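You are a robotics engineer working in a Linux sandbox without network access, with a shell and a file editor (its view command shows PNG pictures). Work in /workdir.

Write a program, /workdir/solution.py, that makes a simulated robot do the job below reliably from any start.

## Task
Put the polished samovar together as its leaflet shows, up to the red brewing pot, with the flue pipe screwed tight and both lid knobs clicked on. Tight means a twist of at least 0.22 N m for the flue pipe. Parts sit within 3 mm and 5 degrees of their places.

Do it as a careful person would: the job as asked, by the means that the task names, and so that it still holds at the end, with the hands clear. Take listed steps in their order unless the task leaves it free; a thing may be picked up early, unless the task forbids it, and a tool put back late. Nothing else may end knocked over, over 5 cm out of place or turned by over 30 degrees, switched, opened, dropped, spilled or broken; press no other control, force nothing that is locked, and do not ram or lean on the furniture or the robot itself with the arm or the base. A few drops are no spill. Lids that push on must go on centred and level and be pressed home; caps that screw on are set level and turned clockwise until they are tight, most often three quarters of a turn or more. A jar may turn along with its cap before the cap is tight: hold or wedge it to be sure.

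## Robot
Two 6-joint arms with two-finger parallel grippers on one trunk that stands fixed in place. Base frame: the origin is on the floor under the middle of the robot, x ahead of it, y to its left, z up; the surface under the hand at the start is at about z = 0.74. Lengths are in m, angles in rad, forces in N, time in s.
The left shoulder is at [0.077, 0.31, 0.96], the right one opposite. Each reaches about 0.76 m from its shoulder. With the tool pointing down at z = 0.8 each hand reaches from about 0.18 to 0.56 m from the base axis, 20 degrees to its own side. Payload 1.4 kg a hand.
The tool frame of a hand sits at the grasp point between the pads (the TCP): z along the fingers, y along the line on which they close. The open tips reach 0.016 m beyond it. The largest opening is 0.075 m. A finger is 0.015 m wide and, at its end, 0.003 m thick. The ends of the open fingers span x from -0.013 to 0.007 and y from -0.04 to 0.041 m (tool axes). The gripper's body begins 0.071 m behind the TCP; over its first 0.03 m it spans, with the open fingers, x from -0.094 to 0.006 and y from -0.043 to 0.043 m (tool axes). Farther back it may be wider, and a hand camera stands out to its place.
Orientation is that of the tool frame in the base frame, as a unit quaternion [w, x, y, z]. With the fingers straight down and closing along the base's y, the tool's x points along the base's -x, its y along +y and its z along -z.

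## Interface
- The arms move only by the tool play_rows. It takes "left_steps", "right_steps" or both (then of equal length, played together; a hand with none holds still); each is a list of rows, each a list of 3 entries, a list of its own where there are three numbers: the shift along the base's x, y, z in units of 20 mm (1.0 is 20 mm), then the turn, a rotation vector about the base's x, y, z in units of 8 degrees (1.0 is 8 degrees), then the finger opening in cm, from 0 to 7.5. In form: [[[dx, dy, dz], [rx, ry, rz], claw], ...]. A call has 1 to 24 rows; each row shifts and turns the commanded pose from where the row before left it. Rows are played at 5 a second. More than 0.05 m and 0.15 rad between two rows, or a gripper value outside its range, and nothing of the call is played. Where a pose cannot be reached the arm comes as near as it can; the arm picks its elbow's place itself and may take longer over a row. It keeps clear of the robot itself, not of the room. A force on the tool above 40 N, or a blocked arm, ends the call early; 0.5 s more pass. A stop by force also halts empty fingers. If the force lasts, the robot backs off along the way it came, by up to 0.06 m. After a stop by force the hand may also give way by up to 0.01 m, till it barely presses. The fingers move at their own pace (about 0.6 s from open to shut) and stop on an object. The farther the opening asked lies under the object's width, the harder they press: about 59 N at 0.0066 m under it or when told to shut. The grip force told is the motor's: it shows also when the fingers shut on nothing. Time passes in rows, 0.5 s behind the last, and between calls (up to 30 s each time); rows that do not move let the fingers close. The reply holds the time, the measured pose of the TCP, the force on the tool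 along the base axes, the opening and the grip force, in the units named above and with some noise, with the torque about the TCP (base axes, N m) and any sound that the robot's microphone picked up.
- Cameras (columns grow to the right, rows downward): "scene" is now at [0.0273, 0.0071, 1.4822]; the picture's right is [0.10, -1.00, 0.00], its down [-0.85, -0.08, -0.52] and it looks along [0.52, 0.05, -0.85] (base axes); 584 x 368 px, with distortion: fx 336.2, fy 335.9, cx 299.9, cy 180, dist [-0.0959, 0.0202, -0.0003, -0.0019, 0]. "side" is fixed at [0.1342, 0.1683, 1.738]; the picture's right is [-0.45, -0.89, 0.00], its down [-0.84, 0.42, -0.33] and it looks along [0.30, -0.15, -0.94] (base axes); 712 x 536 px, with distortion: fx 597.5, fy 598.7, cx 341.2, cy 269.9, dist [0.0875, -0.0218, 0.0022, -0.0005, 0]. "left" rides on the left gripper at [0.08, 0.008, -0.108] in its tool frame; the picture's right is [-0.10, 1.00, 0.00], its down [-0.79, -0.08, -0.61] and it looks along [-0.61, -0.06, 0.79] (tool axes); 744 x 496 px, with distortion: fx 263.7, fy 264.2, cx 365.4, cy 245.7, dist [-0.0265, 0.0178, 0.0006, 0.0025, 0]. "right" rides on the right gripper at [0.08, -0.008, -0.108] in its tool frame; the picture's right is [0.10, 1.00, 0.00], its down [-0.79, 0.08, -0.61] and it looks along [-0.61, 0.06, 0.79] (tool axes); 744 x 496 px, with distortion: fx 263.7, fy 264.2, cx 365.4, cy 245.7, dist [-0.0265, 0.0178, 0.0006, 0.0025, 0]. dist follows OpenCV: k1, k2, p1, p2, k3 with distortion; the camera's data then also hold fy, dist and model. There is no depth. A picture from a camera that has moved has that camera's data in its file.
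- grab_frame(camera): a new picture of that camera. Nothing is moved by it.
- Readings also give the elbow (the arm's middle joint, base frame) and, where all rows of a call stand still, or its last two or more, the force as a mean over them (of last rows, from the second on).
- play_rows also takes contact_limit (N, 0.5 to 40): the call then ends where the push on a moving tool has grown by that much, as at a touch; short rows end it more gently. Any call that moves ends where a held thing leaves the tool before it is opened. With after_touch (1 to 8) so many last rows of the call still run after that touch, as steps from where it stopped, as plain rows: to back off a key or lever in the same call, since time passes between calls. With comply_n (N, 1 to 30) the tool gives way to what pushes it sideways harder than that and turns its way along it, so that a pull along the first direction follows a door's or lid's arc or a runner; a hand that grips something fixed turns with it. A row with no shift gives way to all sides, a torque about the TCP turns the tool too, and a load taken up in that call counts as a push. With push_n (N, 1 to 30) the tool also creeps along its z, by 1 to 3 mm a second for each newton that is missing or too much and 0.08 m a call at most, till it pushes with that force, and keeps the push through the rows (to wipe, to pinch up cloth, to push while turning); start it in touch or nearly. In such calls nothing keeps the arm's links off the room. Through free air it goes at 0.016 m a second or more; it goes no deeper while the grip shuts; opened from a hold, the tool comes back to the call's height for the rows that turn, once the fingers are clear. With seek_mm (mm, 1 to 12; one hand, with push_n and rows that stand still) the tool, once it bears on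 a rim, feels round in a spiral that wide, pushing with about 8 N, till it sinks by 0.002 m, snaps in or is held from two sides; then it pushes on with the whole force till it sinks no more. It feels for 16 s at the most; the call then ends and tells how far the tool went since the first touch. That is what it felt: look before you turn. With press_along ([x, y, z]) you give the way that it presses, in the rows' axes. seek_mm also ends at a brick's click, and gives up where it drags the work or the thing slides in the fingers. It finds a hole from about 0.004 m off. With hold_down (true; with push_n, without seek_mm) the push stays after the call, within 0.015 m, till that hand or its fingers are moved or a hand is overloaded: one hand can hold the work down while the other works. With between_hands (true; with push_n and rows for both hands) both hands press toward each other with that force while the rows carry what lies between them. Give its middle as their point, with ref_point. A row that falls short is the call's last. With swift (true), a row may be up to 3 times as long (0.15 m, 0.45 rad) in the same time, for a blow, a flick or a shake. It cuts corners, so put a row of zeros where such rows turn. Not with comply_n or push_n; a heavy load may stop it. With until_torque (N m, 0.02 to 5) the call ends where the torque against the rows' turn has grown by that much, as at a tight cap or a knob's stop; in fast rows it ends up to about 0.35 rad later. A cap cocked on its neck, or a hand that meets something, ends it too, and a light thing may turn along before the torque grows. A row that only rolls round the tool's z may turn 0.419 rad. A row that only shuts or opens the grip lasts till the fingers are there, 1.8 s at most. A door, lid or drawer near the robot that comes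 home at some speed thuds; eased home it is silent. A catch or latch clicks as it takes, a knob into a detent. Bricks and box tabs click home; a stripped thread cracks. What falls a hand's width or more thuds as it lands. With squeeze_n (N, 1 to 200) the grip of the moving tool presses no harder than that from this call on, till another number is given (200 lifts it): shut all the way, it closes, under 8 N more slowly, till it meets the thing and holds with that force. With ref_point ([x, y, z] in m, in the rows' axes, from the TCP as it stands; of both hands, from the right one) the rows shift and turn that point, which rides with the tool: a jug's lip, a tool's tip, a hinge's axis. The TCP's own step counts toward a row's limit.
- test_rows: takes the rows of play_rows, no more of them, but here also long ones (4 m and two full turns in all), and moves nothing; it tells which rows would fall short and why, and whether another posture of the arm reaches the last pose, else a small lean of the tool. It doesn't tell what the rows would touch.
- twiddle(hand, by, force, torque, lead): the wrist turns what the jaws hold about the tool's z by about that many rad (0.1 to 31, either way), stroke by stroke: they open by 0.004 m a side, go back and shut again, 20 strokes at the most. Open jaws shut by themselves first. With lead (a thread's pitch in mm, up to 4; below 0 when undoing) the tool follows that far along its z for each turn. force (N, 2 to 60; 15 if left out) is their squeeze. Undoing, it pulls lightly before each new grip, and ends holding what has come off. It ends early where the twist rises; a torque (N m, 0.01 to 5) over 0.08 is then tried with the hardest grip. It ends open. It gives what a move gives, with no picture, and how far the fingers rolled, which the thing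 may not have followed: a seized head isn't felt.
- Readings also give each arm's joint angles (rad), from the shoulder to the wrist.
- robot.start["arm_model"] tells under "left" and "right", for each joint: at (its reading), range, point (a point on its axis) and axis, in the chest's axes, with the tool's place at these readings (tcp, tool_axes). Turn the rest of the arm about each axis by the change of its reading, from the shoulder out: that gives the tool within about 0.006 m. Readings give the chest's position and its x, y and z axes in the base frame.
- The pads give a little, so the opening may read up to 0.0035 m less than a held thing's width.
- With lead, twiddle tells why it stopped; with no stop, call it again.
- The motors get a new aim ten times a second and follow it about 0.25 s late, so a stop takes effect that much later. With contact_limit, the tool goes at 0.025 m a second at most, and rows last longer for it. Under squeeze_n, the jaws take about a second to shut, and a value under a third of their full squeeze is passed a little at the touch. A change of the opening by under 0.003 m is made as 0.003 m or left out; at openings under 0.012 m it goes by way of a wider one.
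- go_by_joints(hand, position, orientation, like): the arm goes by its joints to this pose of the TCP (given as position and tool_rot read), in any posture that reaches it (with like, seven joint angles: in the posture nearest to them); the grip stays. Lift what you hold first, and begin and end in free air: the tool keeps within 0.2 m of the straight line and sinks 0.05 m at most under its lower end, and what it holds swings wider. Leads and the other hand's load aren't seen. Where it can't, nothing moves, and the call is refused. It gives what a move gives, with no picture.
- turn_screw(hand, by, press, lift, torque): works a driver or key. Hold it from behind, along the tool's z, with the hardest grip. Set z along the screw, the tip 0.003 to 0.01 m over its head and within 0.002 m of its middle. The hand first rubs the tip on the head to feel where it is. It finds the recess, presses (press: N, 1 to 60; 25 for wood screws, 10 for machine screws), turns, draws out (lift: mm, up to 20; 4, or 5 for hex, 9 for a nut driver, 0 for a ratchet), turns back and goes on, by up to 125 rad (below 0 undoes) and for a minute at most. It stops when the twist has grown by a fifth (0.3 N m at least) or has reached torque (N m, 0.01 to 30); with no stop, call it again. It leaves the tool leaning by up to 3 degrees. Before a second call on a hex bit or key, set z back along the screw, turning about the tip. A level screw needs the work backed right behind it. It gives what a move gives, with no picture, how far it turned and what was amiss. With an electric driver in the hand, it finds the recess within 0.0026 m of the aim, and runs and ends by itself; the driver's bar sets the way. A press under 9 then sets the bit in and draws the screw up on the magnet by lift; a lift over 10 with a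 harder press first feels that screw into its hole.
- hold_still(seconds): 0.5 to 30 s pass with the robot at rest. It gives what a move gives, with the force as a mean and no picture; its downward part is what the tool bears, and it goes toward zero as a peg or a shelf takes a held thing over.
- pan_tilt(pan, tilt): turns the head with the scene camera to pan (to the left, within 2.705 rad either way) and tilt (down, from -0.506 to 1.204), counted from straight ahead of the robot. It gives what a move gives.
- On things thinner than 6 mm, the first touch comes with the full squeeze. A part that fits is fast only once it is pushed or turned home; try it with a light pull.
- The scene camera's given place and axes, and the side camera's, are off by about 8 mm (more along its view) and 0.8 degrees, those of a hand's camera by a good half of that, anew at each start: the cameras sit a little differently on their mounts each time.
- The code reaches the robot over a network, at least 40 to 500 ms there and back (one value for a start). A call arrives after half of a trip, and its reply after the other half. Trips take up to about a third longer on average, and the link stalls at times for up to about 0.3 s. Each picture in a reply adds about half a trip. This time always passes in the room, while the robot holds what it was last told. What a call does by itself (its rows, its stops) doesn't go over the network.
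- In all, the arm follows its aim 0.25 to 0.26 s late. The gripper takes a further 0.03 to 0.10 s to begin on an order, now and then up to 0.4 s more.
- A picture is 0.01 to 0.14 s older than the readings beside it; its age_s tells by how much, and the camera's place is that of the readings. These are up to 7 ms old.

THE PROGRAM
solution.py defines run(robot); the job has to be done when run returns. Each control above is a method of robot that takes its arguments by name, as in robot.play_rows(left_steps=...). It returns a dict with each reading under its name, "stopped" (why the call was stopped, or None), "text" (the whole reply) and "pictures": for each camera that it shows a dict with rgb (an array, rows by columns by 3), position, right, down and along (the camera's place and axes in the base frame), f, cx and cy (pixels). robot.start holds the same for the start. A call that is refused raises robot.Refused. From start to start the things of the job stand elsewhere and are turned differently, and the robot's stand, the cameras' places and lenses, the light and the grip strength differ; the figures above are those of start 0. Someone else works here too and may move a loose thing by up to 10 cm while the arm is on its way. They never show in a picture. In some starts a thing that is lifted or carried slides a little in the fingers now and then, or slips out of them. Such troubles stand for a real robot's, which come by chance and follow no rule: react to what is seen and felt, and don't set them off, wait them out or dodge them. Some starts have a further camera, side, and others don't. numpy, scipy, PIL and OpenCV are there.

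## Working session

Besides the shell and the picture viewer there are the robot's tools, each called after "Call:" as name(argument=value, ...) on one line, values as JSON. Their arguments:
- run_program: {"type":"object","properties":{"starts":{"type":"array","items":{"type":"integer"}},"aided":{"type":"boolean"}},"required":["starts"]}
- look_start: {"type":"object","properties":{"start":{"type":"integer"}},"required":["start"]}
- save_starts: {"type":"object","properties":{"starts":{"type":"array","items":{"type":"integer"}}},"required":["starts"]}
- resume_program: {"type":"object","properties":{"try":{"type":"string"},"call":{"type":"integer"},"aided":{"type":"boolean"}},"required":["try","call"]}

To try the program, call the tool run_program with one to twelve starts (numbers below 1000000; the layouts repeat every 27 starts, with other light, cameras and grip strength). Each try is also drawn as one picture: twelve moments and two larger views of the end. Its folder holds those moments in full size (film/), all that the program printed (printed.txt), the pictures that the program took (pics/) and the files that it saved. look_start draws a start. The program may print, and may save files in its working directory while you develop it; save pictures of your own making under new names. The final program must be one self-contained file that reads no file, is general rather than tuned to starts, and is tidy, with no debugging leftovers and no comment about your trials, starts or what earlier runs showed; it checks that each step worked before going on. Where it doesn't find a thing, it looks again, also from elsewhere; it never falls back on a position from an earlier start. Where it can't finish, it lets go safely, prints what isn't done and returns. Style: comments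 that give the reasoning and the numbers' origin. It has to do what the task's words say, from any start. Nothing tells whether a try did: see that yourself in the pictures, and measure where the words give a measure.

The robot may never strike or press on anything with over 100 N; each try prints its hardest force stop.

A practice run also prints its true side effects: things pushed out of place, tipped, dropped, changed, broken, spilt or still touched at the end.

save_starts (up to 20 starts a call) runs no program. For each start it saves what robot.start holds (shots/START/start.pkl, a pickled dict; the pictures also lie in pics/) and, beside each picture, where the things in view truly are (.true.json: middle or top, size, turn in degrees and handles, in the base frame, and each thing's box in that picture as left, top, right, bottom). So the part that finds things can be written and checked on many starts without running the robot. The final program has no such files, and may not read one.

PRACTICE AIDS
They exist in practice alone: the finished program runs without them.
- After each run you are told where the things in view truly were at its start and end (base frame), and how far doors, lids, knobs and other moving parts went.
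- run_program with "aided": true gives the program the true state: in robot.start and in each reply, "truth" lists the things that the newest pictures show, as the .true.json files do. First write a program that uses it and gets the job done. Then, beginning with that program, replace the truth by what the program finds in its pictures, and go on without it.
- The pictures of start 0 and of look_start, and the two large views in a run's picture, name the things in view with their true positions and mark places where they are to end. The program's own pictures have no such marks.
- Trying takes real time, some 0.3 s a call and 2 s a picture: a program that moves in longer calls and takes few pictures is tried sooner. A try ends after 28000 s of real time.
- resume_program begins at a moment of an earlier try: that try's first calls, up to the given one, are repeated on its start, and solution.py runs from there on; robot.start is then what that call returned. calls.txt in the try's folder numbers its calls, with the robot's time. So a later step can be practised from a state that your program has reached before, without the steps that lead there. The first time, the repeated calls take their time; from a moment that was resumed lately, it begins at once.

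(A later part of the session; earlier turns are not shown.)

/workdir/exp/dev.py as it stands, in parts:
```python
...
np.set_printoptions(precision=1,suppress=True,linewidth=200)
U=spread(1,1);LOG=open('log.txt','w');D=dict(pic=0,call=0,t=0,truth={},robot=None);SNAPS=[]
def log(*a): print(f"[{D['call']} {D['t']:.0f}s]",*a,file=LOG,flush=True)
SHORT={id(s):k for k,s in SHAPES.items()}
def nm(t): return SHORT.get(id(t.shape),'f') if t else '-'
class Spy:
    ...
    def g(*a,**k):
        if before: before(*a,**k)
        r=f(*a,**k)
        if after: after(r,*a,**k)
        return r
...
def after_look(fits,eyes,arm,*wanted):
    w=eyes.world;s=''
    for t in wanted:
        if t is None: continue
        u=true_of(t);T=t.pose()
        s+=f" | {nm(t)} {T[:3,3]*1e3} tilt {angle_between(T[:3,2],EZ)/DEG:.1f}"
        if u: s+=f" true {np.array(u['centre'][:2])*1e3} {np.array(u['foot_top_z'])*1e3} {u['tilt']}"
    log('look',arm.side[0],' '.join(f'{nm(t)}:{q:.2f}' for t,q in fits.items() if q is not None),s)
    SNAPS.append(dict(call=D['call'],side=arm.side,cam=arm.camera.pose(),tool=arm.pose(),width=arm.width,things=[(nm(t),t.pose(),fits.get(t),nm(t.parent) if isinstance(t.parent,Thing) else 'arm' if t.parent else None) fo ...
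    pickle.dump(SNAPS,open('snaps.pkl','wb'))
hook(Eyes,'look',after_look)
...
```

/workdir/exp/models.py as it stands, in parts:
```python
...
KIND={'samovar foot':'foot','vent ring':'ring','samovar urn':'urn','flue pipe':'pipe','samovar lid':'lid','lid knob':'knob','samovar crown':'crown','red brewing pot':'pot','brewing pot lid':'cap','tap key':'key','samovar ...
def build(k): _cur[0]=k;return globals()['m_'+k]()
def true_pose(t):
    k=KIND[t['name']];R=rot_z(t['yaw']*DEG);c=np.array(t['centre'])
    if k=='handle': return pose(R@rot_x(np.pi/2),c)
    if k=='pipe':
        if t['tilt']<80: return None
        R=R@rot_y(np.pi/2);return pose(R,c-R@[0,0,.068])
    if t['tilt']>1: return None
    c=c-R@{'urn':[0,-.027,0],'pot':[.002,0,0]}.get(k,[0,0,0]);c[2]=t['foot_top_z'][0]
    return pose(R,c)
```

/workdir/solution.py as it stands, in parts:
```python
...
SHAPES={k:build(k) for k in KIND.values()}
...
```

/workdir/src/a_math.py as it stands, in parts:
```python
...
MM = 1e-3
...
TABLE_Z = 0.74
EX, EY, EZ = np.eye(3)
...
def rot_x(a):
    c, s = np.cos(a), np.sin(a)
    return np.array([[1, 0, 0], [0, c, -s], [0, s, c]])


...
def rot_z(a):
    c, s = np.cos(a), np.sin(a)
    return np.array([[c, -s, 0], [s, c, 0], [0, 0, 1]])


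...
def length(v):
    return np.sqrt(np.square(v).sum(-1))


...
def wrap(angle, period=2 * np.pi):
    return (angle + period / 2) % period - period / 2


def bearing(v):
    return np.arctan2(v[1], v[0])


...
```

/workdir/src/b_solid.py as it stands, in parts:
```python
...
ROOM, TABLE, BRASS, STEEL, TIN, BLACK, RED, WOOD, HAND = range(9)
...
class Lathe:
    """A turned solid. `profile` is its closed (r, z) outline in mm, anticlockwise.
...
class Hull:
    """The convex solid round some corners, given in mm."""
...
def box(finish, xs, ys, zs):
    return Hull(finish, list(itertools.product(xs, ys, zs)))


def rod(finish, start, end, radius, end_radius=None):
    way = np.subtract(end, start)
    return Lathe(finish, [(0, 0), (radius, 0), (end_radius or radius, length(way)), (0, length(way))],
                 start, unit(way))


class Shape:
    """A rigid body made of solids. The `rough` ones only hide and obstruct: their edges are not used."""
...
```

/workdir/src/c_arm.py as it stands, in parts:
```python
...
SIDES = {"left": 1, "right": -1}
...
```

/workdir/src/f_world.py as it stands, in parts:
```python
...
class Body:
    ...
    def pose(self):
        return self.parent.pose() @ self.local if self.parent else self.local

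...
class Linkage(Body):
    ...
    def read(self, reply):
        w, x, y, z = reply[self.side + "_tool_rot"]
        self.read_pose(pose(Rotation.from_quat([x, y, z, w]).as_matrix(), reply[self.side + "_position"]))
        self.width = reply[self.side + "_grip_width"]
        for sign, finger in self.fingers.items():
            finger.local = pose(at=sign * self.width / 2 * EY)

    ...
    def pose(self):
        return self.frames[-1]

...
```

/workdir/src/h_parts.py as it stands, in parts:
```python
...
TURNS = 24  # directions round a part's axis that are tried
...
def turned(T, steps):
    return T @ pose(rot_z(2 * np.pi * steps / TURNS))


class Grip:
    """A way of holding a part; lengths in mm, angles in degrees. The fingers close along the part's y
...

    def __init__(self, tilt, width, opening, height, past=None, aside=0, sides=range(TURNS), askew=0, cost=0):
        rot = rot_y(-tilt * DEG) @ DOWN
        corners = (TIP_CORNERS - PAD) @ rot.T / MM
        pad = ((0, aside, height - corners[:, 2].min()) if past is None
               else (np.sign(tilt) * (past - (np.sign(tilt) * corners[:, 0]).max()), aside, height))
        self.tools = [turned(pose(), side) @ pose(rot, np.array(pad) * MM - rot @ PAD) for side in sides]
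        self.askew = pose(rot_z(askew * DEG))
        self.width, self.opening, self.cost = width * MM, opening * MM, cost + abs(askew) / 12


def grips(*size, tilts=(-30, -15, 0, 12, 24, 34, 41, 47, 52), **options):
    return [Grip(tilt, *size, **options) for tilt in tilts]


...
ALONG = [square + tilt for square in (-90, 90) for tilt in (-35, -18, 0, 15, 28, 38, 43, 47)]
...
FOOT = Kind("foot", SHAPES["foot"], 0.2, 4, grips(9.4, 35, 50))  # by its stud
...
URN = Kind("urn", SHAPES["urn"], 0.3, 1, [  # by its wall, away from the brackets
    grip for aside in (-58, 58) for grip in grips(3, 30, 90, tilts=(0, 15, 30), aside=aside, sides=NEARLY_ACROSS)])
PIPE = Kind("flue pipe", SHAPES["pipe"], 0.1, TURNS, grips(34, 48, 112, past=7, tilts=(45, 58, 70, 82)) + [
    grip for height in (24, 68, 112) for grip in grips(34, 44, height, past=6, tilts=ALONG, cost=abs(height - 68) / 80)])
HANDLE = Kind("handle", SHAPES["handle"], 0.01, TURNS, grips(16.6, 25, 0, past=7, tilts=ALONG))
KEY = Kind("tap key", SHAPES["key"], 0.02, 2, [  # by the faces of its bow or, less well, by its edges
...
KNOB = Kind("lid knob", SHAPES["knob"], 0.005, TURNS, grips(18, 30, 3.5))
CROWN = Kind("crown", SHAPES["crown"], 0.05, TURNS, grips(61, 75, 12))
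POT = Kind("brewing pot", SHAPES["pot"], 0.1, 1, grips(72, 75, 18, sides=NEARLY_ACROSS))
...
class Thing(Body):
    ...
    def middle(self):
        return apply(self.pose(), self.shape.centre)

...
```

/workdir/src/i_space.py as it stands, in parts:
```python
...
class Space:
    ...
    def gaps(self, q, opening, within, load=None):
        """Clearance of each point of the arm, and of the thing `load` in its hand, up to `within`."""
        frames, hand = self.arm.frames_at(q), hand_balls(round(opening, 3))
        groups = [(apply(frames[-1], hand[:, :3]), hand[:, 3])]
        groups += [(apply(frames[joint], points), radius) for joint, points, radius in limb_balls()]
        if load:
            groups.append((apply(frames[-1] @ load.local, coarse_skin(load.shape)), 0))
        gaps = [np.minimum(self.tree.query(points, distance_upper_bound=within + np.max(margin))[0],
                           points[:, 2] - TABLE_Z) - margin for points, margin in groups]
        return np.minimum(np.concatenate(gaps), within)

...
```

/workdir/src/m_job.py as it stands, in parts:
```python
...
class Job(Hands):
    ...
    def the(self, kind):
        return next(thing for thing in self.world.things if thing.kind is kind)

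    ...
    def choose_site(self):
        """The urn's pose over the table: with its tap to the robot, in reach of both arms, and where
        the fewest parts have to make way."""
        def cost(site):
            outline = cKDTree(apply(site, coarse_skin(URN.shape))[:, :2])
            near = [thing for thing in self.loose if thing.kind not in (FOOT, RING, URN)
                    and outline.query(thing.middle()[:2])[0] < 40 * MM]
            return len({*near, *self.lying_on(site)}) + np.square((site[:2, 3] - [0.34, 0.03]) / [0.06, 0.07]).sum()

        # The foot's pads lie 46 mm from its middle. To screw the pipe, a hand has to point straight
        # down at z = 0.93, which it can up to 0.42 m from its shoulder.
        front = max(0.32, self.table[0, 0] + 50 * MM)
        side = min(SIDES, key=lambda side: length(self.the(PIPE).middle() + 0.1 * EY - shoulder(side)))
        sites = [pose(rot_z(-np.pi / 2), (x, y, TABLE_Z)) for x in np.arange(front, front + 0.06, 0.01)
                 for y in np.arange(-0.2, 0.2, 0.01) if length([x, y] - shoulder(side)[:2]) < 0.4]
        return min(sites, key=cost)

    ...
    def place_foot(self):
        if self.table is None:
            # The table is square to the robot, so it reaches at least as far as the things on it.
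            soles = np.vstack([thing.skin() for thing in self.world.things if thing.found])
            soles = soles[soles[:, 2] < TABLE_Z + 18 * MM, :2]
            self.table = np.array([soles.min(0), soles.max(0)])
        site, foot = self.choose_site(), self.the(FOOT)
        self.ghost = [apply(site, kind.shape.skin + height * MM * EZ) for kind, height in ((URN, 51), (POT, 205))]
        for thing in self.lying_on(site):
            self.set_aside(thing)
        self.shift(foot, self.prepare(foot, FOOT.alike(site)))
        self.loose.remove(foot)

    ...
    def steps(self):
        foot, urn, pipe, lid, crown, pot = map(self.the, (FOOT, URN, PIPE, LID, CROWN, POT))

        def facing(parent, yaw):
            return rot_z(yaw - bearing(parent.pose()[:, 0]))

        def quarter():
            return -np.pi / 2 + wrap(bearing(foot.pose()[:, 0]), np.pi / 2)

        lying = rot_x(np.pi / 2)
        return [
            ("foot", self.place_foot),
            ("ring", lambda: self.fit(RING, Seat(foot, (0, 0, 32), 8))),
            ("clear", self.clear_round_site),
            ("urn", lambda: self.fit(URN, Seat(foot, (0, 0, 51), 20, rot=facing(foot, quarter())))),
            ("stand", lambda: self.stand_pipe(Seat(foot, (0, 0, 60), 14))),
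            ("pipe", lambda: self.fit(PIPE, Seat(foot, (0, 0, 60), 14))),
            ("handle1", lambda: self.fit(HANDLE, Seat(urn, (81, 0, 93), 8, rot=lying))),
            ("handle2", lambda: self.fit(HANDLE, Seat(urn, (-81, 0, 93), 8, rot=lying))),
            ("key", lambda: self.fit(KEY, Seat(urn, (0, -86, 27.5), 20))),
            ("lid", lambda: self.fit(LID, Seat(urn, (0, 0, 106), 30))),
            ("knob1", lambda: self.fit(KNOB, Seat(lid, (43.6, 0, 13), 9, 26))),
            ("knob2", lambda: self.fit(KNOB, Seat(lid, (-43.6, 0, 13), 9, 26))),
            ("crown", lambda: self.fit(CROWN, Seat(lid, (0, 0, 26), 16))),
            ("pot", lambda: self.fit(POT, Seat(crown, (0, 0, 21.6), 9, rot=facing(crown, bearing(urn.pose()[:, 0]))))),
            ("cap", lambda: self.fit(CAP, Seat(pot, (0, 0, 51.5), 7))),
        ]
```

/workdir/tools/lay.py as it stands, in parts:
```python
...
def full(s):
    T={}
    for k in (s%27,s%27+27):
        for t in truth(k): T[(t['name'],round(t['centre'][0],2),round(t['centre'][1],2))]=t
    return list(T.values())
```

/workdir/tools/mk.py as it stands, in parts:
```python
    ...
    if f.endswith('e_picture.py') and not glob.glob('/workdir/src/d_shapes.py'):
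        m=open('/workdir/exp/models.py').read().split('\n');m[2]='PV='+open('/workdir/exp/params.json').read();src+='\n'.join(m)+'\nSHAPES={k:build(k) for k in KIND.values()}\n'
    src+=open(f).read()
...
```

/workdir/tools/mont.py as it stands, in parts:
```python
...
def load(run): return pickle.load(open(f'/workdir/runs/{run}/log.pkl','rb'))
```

View /workdir/tmp/a.png

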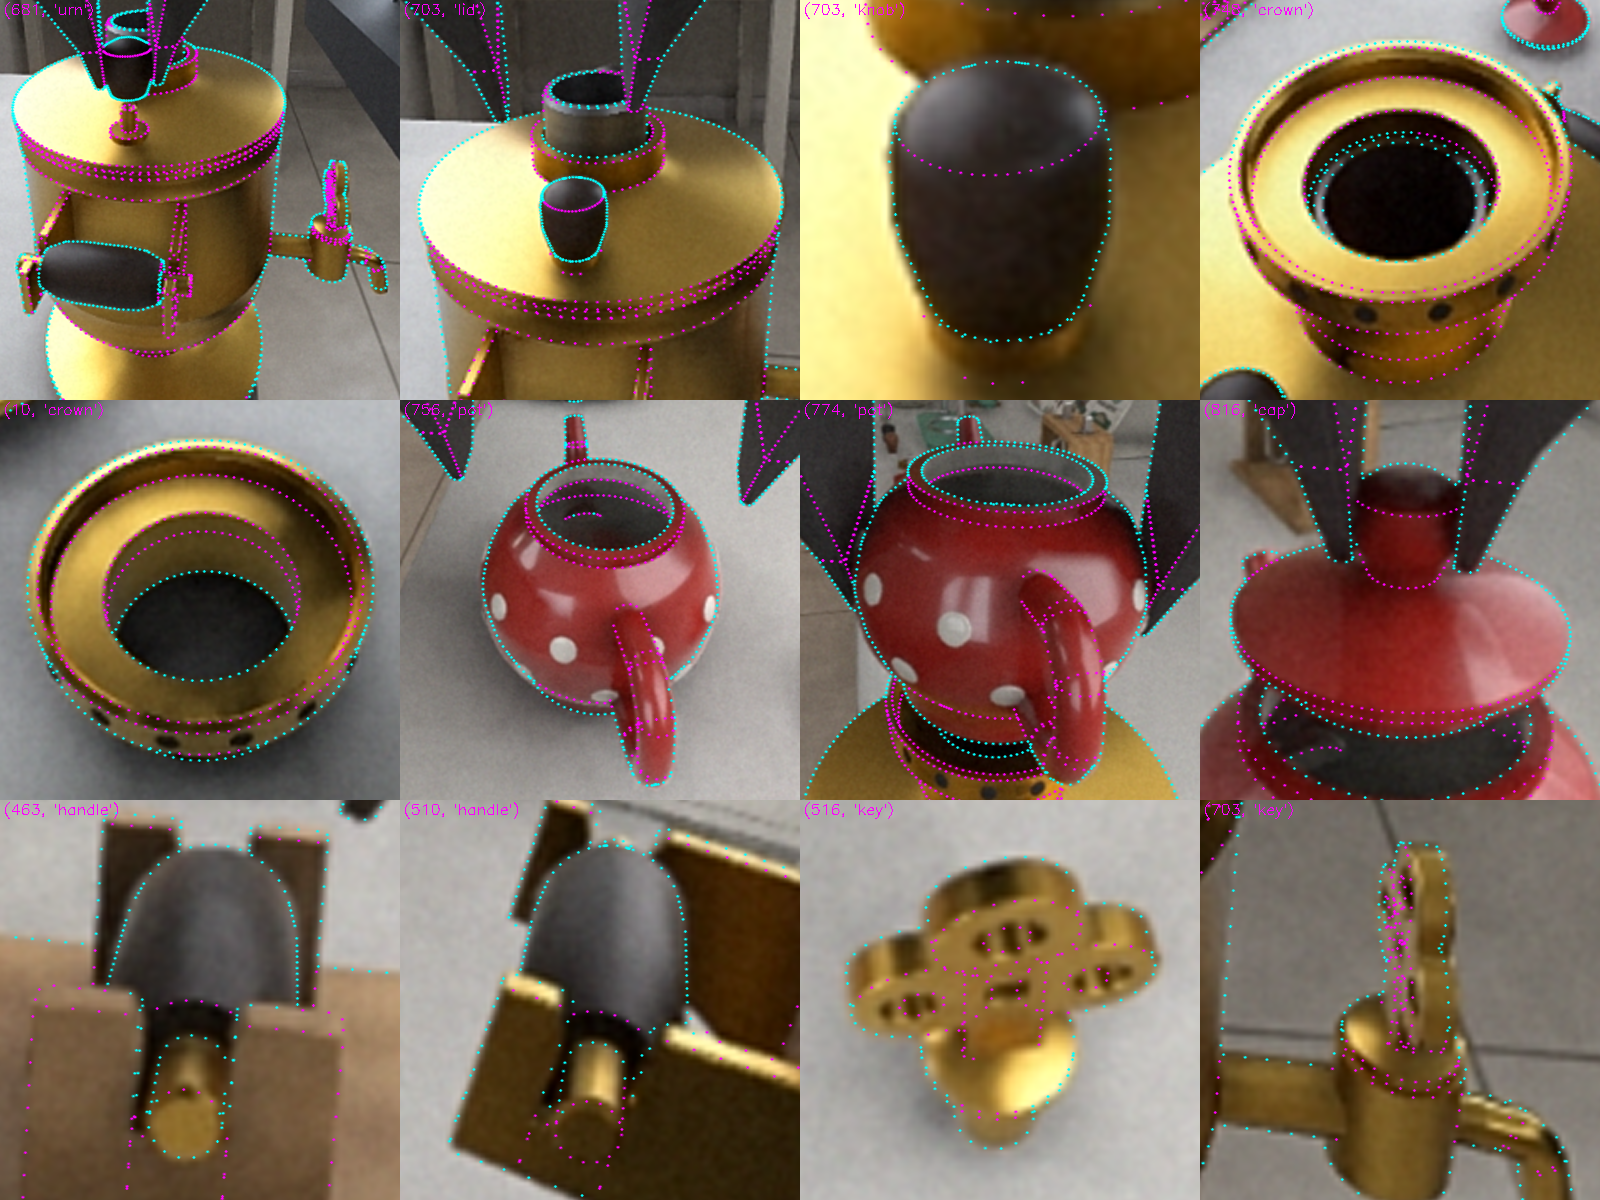

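```bash
cd /workdir && cat > src/d_shapes.py <<'E'
# ----------------------------------------------------------------------------
# The parts' shapes (mm), as measured in close views of the hand cameras. Each
# stands on z = 0 and is turned as the leaflet's view from above shows it.
# ----------------------------------------------------------------------------

def tube(finish, knots):
    """Rods through (x, y, z, radius) knots."""
    return [rod(finish, a[:3], b[:3], a[3], b[3]) for a, b in zip(knots, knots[1:])]


def foot_shape():
    plate = [(0, 9), (56, 9), (60, 10.9), (60, 14.8), (42.2, 19.9), (28.3, 26.7), (29, 28.5), (29, 30), (22, 30),
             (22, 38.1), (20.1, 40.1), (4.7, 40.1, STEEL), (4.7, 71, STEEL), (3.7, 72, STEEL), (0, 72)]
    pad = [(0, 0), (5.8, 0), (8.4, 3), (8.4, 10), (0, 10)]
    return Shape(Lathe(BRASS, plate), *(Lathe(BLACK, pad, 46.2 * rot_z(k * np.pi / 2) @ EX) for k in range(4)))


def ring_shape():
    return Shape(Lathe(BRASS, [(23.4, 0), (27, 0), (27, 24), (23.4, 24), (22.8, 22), (22.8, 2)]))


def urn_shape():
    outside = [(6, 7), (28.5, 7), (29.5, 0), (33, 0), (33, 7.6), (48.4, 12.9), (54.7, 21.6), (58.5, 39.7),
               (58.5, 100.8), (59.2, 101), (59.2, 109), (60, 110), (60, 112)]
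    inside = [(r, z, TIN) for r, z in ((56.4, 112), (56.2, 42), (51, 25), (44, 16), (30, 11))] + [(6, 11, BLACK)]
    hook = ([(53.5, 71.8), (77.4, 81.5), (77.4, 97.8), (53.5, 97.8)],
            list(itertools.product((77.4, 84.7), (81.5, 87))), list(itertools.product((84.7, 91), (81.5, 97.8))))
    hooks = [Hull(BRASS, [(sx * x, sy * y, z) for x, z in piece for y in (19.7, 22.3)])
             for piece in hook for sx in (-1, 1) for sy in (-1, 1)]
    barrel = [(0, 21.8), (7.4, 21.8), (9.4, 23.8), (9.4, 46.2), (6.3, 46.2), (5.8, 44.7), (5.8, 25), (0, 25)]
    spout = [(0, -93, 33.5, 3.6), (0, -102.5, 33.5, 3.6), (0, -108.4, 28.6, 3.6), (0, -111.2, 17.3, 3.6)]
    return Shape(Lathe(BRASS, outside + inside), *hooks, Lathe(BRASS, barrel, (0, -86, 0)),
                 rod(BRASS, (0, -56, 33.5), (0, -79, 33.5), 5.1), *tube(BRASS, spout))


def pipe_shape():
    return Shape(Lathe(STEEL, [(0, 20, BLACK), (5, 20, BLACK), (5, 0), (17, 0), (17, 134), (16, 136),
                               (14.4, 136, BLACK), (14.4, 30, BLACK), (0, 30)]))


def handle_shape():
    """Unlike the others it lies along z, with its middle at 0."""
    half = [(8.5, 7.1), (7.9, 13), (5.7, 18.2)]
    return Shape(Lathe(BLACK, [(0, -27, BRASS), (2.8, -27, BRASS), (2.8, -18.2), *((r, -z) for r, z in half[::-1]),
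                               *half, (2.8, 18.2, BRASS), (2.8, 27, BRASS), (0, 27)]))


def key_shape():
    stem = [(0, 0), (3.8, 0), (4.8, 1), (4.8, 19), (8.5, 19), (8.5, 20.7), (4, 23.2), (0, 23.2)]
    loop = [(2.3, -2.4), (7.2, -2.4), (7.2, 2.4), (2.3, 2.4)]
    return Shape(Lathe(BRASS, stem), *(Lathe(BRASS, loop, (x, 0, z), EY) for x, z in ((-8.4, 36.9), (8.4, 36.9), (0, 47.8))),
                 box(BRASS, (-4.1, 4.1), (-2.4, 2.4), (22, 43)))


def lid_shape():
    plate = [(18.4, 9.3), (49, 4), (49, 0), (53, 0), (53, 6), (60, 6), (60, 8.3), (40, 11.6), (22, 16), (22, 26), (18.4, 26)]
    pin = [(0, 9), (6.4, 9), (6.4, 13), (2.6, 13), (2.6, 20.5), (1.9, 21.5), (0, 21.5)]
    return Shape(Lathe(BRASS, plate), Lathe(BRASS, pin, (-44, 0, 0)), Lathe(BRASS, pin, (44, 0, 0)))


def knob_shape():
    return Shape(Lathe(BLACK, [(0, 0), (6.4, 0), (8.6, 7), (8.9, 13), (8.2, 16.5), (4.5, 18.8), (0, 19)]))


def crown_shape():
    return Shape(Lathe(BRASS, [(18.3, 0), (22.9, 0), (22.9, 16.5), (29.4, 19.2), (30, 29), (28.3, 29), (27, 22), (17.7, 22)]))


def pot_shape():
    outside = [(0, 0), (25, 0), (25, 8.2), (30.9, 15), (33.9, 23), (35.2, 31), (33.3, 40), (29.7, 48), (22, 54.9), (22, 58)]
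    inside = [(r, z, TIN) for r, z in ((19, 58), (19, 52), (32, 36), (30, 18), (20, 4), (0, 4))]
    spout = [(-33, 0, 23.6, 7.4), (-45.3, 0, 30.6, 5.4), (-50.4, 0, 46.1, 4.1), (-57.8, 0, 53.6, 3.4)]
    bow = [(x, 0, z, 3.6) for x, z in ((29, 45.5), (44.8, 49.5), (53.9, 45.3), (56.3, 35.3), (53, 27.7), (45.8, 24), (32, 20.6))]
    return Shape(Lathe(RED, outside + inside), *tube(RED, spout), *tube(RED, bow))


def cap_shape():
    return Shape(Lathe(RED, [(0, 0), (16.5, 0), (16.5, 7), (23, 7), (23, 8.4), (13, 13), (4.8, 14.7), (6.3, 18),
                             (7.3, 22), (7.5, 26), (4.4, 28.5), (0, 29)]))


def holder_shape():
    """The handles lie in its forks, at x = 0 and x = 60."""
    fork = ((-11.9, -3.7, 23.6), (-3.7, 3.7, 13.6), (3.7, 11.9, 23.6))
    return Shape(box(WOOD, (-92, 92), (-32, 32), (0, 4.5)), box(WOOD, (-87.6, -48.2), (-19.8, 19.8), (4.5, 26)),
                 *(box(WOOD, (x + a, x + b), (sy * 19.7, sy * 23.4), (4.5, top))
                   for a, b, top in fork for x in (0, 60) for sy in (-1, 1)))


E
cat > tmp/l1.py <<'E'
import sys,pickle,numpy as np;sys.path.insert(0,'tools');import lay
mine={'samovar foot','vent ring','samovar urn','flue pipe','samovar lid','lid knob','samovar crown','red brewing pot','brewing pot lid','tap key','samovar handle','polishing holder'}
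def cs(u):
    c,s=np.cos(np.radians(u['yaw'])),np.sin(np.radians(u['yaw']));h=np.array(u['size'][:2])/2
    if abs(h[0]-h[1])<.002: c,s=1,0
    return np.array([[a*h[0]*c-b*h[1]*s,a*h[0]*s+b*h[1]*c] for a in(-1,1) for b in(-1,1)])+u['centre'][:2]
for s in range(27):
    T=lay.full(s);g=lambda n:[(*np.round(u['centre'][:2],2).tolist(),int(u['yaw'])) for u in T if u['name']==n]
    P=np.vstack([cs(u) for u in T if u['name'] in mine]);O=[(cs(u)[:,1].min().round(2),u['name'][:9],u['foot_top_z'][1]) for u in T if u['name'] not in mine and u['name']!='samovar leaflet']
    d=pickle.load(open(f'shots/{s}/start.pkl','rb'));p=d['pictures']['scene']
    print(s,'foot',*g('samovar foot'),'box',P.min(0).round(2),P.max(0).round(2),'leaf',*g('samovar leaflet'),'oth',*(min(O) if O else ()),p['rgb'].shape[1],round(p['f']))
E
python tmp/l1.py
```

```text
0 foot (0.47, 0.08, -87) box [ 0.29 -0.26] [0.66 0.42] leaf oth 0.59 paddle be 0.867 584 336
1 foot (0.46, 0.0, -21) box [ 0.2  -0.41] [0.57 0.4 ] leaf oth 584 299
2 foot (0.46, 0.08, -159) box [ 0.28 -0.28] [0.68 0.45] leaf oth 584 275
3 foot (0.48, 0.18, 138) box [ 0.2  -0.17] [0.77 0.47] leaf oth 584 259
4 foot (0.45, -0.01, -92) box [ 0.2  -0.35] [0.62 0.4 ] leaf oth 584 266
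5 foot (0.52, 0.09, 119) box [ 0.25 -0.33] [0.63 0.42] leaf oth 584 265
6 foot (0.45, 0.22, 81) box [ 0.32 -0.19] [0.72 0.64] leaf oth 0.71 gear cove 0.767 584 263
7 foot (0.5, 0.12, 86) box [ 0.26 -0.25] [0.63 0.49] leaf oth 0.64 paddle be 0.867 584 322
8 foot (0.49, 0.03, -98) box [ 0.23 -0.34] [0.66 0.46] leaf oth 0.54 paddle be 0.867 584 318
9 foot (0.47, 0.07, -106) box [ 0.31 -0.35] [0.71 0.49] leaf oth 584 317
10 foot (0.59, 0.14, -67) box [ 0.29 -0.19] [0.69 0.58] leaf oth 584 343
11 foot (0.47, 0.2, 44) box [ 0.29 -0.23] [0.67 0.54] leaf oth 584 262
12 foot (0.49, 0.07, -177) box [ 0.29 -0.38] [0.67 0.39] leaf oth 584 258
13 foot (0.46, 0.04, -31) box [ 0.3  -0.43] [0.67 0.42] leaf oth 584 323
14 foot (0.46, 0.2, -90) box [ 0.21 -0.23] [0.67 0.49] leaf oth 584 297
15 foot (0.49, 0.22, -84) box [ 0.3  -0.21] [0.66 0.61] leaf oth 584 297
16 foot (0.45, 0.17, 51) box [ 0.26 -0.25] [0.62 0.6 ] leaf oth 584 325
17 foot (0.48, 0.16, -76) box [ 0.21 -0.25] [0.65 0.59] leaf oth 584 332
18 foot (0.27, 0.28, -27) box [ 0.17 -0.22] [0.56 0.52] leaf (0.71, 0.24, -82) oth 584 295
19 foot (0.5, 0.11, -86) box [ 0.31 -0.27] [0.67 0.44] leaf oth 584 288
20 foot (0.49, 0.13, -88) box [ 0.31 -0.25] [0.68 0.56] leaf oth 584 255
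21 foot (0.52, 0.01, -19) box [ 0.28 -0.41] [0.72 0.3 ] leaf oth 584 324
22 foot (0.51, 0.1, 45) box [ 0.22 -0.3 ] [0.6  0.41] leaf oth 584 330
23 foot (0.47, 0.12, -78) box [ 0.23 -0.27] [0.75 0.46] leaf oth 584 320
24 foot (0.48, 0.14, 166) box [ 0.2  -0.28] [0.55 0.44] leaf (0.68, 0.13, -92) oth 584 293
25 foot (0.49, 0.14, -89) box [ 0.28 -0.23] [0.67 0.44] leaf oth 584 260
26 foot (0.45, -0.06, 95) box [ 0.24 -0.4 ] [0.64 0.34] leaf oth 584 301
```

```bash
cd /workdir && export OMP_NUM_THREADS=1 OPENBLAS_NUM_THREADS=1 && ls src && python - <<'E'
import re
s=open('src/h_parts.py').read()
s=re.sub(r'SHAPES\["(\w+)"\]',r'\1_shape()',s)
s=s.replace('foot_shape(), 0.2,','foot_shape(), 1.0,').replace('urn_shape(), 0.3,','urn_shape(), 0.38,').replace('pipe_shape(), 0.1,','pipe_shape(), 0.13,').replace('lid_shape(), 0.1,','lid_shape(), 0.13,')
s=s.replace('''sides=range(TURNS), askew=0, cost=0):''','''sides=range(TURNS), askew=0, cost=0,
                 axes=np.eye(3)):''')
s=s.replace("self.tools = [turned(pose(), side) @ pose(rot,","self.tools = [turned(pose(), side) @ pose(axes) @ pose(rot,")
s=s.replace('''TURNS, grips(16.6, 25, 0, past=7, tilts=ALONG))''','''TURNS, [  # by its middle, or by the ends of its pins
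    *grips(17, 26, 0, past=6, tilts=ALONG),
    *(Grip(0, 54, 66, -6.5, axes=rot_x(way * np.pi / 2), cost=1.5) for way in (-1, 1))])''')
s=s.replace("grips(3, 30, 90,","grips(4.5, 30, 90,").replace("grips(61, 75, 12)","grips(60, 75, 12)")
open('src/h_parts.py','w').write(s)
s=open('exp/dev.py').read()
m=open('exp/models.py').read()
s=s.replace("SHORT={id(s):k for k,s in SHAPES.items()}",m[m.index('KIND='):m.index('def build')]+m[m.index('def true_pose'):].rstrip()+"\nSHORT={id(globals()[k.upper()].shape):k for k in KIND.values()}")
s=s.replace("SNAPS.append(dict(call=D['call'],","pickle.dump(dict(pic=D['pic'],call=D['call'],").replace("truth=D['truth']))\n    pickle.dump(SNAPS,open('snaps.pkl','wb'))","truth=D['truth']),SNAPS);SNAPS.flush()").replace("SNAPS=[]","SNAPS=open('snaps.pkl','wb')")
open('exp/dev.py','w').write(s)
s=open('src/m_job.py').read()
for a,b in (("(0, 0, 32), 8","(0, 0, 30), 10"),("(0, 0, 51), 20","(0, 0, 47), 18"),("(0, 0, 60), 14","(0, 0, 58), 14"),("81, 0, 93), 8","81, 0, 89.8), 11"),("(0, -86, 27.5), 20","(0, -86, 27.2), 19"),("(0, 0, 106), 30","(0, 0, 106), 32"),("43.6","44"),("(0, 0, 26), 16","(0, 0, 26), 15"),("(0, 0, 21.6), 9","(0, 0, 22), 7"),("(0, 0, 51.5), 7","(0, 0, 51), 7"),("(URN, 51), (POT, 205)","(URN, 47), (POT, 201)")):
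    assert a in s,a;s=s.replace(a,b)
s=s.replace('''        sites = [pose(rot_z(-np.pi / 2), (x, y, TABLE_Z)) for x in np.arange(front, front + 0.06, 0.01)
''','''        facing = min(map(shoulder, SIDES), key=lambda point: length(self.holder.middle() - point))
        sites = [pose(rot_z(bearing(facing[:2] - [x, y]) + np.pi / 2), (x, y, TABLE_Z)) for x in np.arange(front, front + 0.06, 0.01)
''').replace("return -np.pi / 2 + wrap(bearing(foot.pose()[:, 0]), np.pi / 2)","return bearing(self.site[:, 0]) + wrap(bearing(foot.pose()[:, 0]) - bearing(self.site[:, 0]), np.pi / 2)").replace("        site, foot = self.choose_site(), self.the(FOOT)\n","        site, foot = self.choose_site(), self.the(FOOT)\n        self.site = site\n")
open('src/m_job.py','w').write(s)
s=open('src/i_space.py').read()
s=s.replace("points[:, 2] - TABLE_Z) - margin","points[:, 2] - TABLE_Z + 1 * MM) - margin")
open('src/i_space.py','w').write(s)
E
python tools/mk.py exp/dev.py exp/e3.py; (python tmp/p2.py "range(0,14)" > tmp/o1.txt 2>&1 &) ; python tmp/p2.py "range(14,27)" > tmp/o2.txt 2>&1; sleep 20; cat tmp/o1.txt tmp/o2.txt | tr -d "'," | cut -c1-330
```

```text
a_math.py
b_solid.py
c_arm.py
d_shapes.py
e_picture.py
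f_world.py
g_motion.py
h_parts.py
i_space.py
j_eyes.py
k_work.py
m_job.py
0 ok
1 ok
2 ok
3 no hand can get at the handle [key:r0 foot:l0 ring:l1 urn:l0 pipe:l3 pipe:l2 pipe:l1 handle:l5]
  at [729. 147. 757.] picks 0 goals 48 [396.2  88.3 871.9]
   left [(low j4 8) (low j3 86) (low j6 5)] [low gap -3 [101.  13. -99.]@[621.  46. 762.] low gap -6 [101.  13. -99.]@[625.  43. 753.] low gap -24 [101. -18. -99.]@[607. 226. 723.]]
   right [(low j4 40) (low j3 64)] []
4 the right arm finds no clear way [ring:l1 foot:l0 ring:l1 urn:l1 pipe:l7 pipe:l1 handle:r4 handle:r4 key:r5]
   [0.7 1.1 0.9 0.7 0.7 0.9] [549.7  15.3 812.1] gap 4.131311422329514 the tap key
   [ 0.8 -0.2  2.5 -0.  -0.3 -0.3] [272.2 -51.  890.3] gap 11.901145796071217 the tap key
5 the left arm finds no clear way [crown:l0 foot:l0 ring:l1 urn:l1 urn:l0 pipe:l4 pipe:l1 handle:r4 handle:r4 key:l4]
   [ 1.3 -0.1  1.8  1.2  0.   0. ] [ 132.1  559.8 1020.3] gap 40.0 None
   [-1.   1.1  0.8  1.2  0.  -0.5] [ 295.1 -102.6  822.4] gap 2.1078904284007405 None
6 the right arm finds no clear way [lid:l0 knob:l1 foot:l0 ring:l1 urn:l2 pipe:l1 pipe:l1 handle:r5 handle:r5 key:r3 lid:l1 knob:l1 knob:l1 crown:r2]
   [ 0.6  0.5  2.1  0.1 -0.7 -1. ] [347.   -7.7 797.2] gap 9.762068549345143 the crown
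   [1.  0.4 1.5 0.5 0.5 0.5] [364.6  97.7 973.2] gap 15.831673562313988 the crown
7 the right arm finds no clear way [knob:l1 crown:l0 foot:l0 ring:l3 urn:l0 pipe:l7 pipe:l1 handle:r4 handle:r5 key:l2 lid:r2]
   [ 0.5  1.   1.2  1.  -0.3  1.5] [440.4 -15.7 804.2] gap 26.34905634139508 the lid
   [ 1.1  0.5  1.3  1.3  0.2 -1.9] [319.2  60.1 974.2] gap 19.447692396183687 the lid
8 ok
9 ok
10 ok
11 ok
12 ok
13 ok
14 the right arm finds no clear way [knob:l1 foot:l0 ring:l1 urn:l0 pipe:l4 pipe:l1 handle:r4 handle:r4 key:r5]
   [0.4 1.  1.2 0.  0.1 0.1] [650.  -65.4 812.5] gap 25.698855315804945 the tap key
   [1.1 1.1 1.  0.3 0.7 0.6] [404.2 209.6 802.5] gap 3.0575055609069253 the tap key
15 ok
16 the right arm finds no clear way [crown:l0 foot:l0 ring:l1 urn:l0 urn:l0 pipe:l3 pipe:l1 handle:r4 handle:r4 key:r3 lid:r2]
   [ 0.3  0.8  1.6  0.7 -0.5  1.6] [435.6 -62.6 803.8] gap 29.36479055243964 the lid
   [ 1.2  0.6  1.2  1.3  0.5 -1.5] [337.6  41.2 973.8] gap 19.45050777836248 the lid
17 ok
18 the right arm finds no clear way [pipe:l0 lid:l0 foot:l0 ring:l1 crown:r0 urn:l2 pipe:l3 pipe:l1 handle:r4 handle:r4 key:r4]
   [0.6 0.7 1.6 0.1 0.  0. ] [509.4  -1.8 812.8] gap -5.176913765359289 the tap key
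   [ 0.8 -0.   2.3  0.1  0.   0. ] [299.4 -28.4 891. ] gap 18.488642108720065 the tap key
19 the right arm finds no clear way [ring:l1 knob:l1 foot:l0 ring:l1 urn:l0 pipe:l3 pipe:l1 handle:r4 handle:r4 key:r4]
   [1.2 0.4 1.7 0.4 0.4 0.1] [286.   97.3 912.4] gap 16.102158167848447 None
   [0.6 1.  1.2 0.2 0.2 0.2] [592.5   9.3 822.2] gap 5.128017409948843 None
20 the right arm finds no clear way [crown:r0 foot:l0 ring:l1 urn:l0 pipe:l1 pipe:l1 handle:r6 handle:r5 key:l3 lid:r3]
   [ 0.4  1.   1.   1.  -0.3  1.7] [490.2 -15.8 804.2] gap 27.283208237026408 the lid
   [ 1.   0.7  1.   1.4  0.3 -1.6] [359.3  40.4 974.2] gap 19.73220084300456 the lid
21 ok
22 ok
23 the right arm finds no clear way [crown:r0 foot:l0 ring:l1 urn:l1 pipe:l4 pipe:l2 pipe:l1 handle:r4 handle:r4 key:r3 lid:r2]
   [ 0.3  1.   1.3  1.  -0.5  1.4] [439.2 -38.4 803.9] gap 28.752970562089033 the lid
   [ 1.2  0.4  1.5  1.1  0.5 -1.8] [321.6  40.3 973.9] gap 17.76814229620446 the lid
24 the left arm finds no clear way [crown:l0 foot:l0 ring:l1 urn:l0 pipe:l2 pipe:l1 handle:r4 handle:r4 key:r3 lid:l2]
   [-0.8  1.   1.   1.1  0.2  1.2] [394.1 -64.8 804.4] gap 10.144598596564434 the lid
   [-0.8  0.3  1.5  1.2  0.1  0.4] [319.   52.2 974.4] gap 19.46224255460693 the lid
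25 the right arm finds no clear way [crown:r0 foot:l0 ring:l1 urn:l0 pipe:l2 pipe:l1 handle:r4 handle:r6 key:l5 key:l2 lid:r2]
   [ 0.5  1.   1.1  1.1 -0.3  1.5] [454.3  -3.8 804.1] gap 27.093458822316222 the lid
   [ 1.1  0.5  1.3  1.3  0.2 -1.9] [329.3  50.1 974.2] gap 19.473210056620402 the lid
26 ok
```

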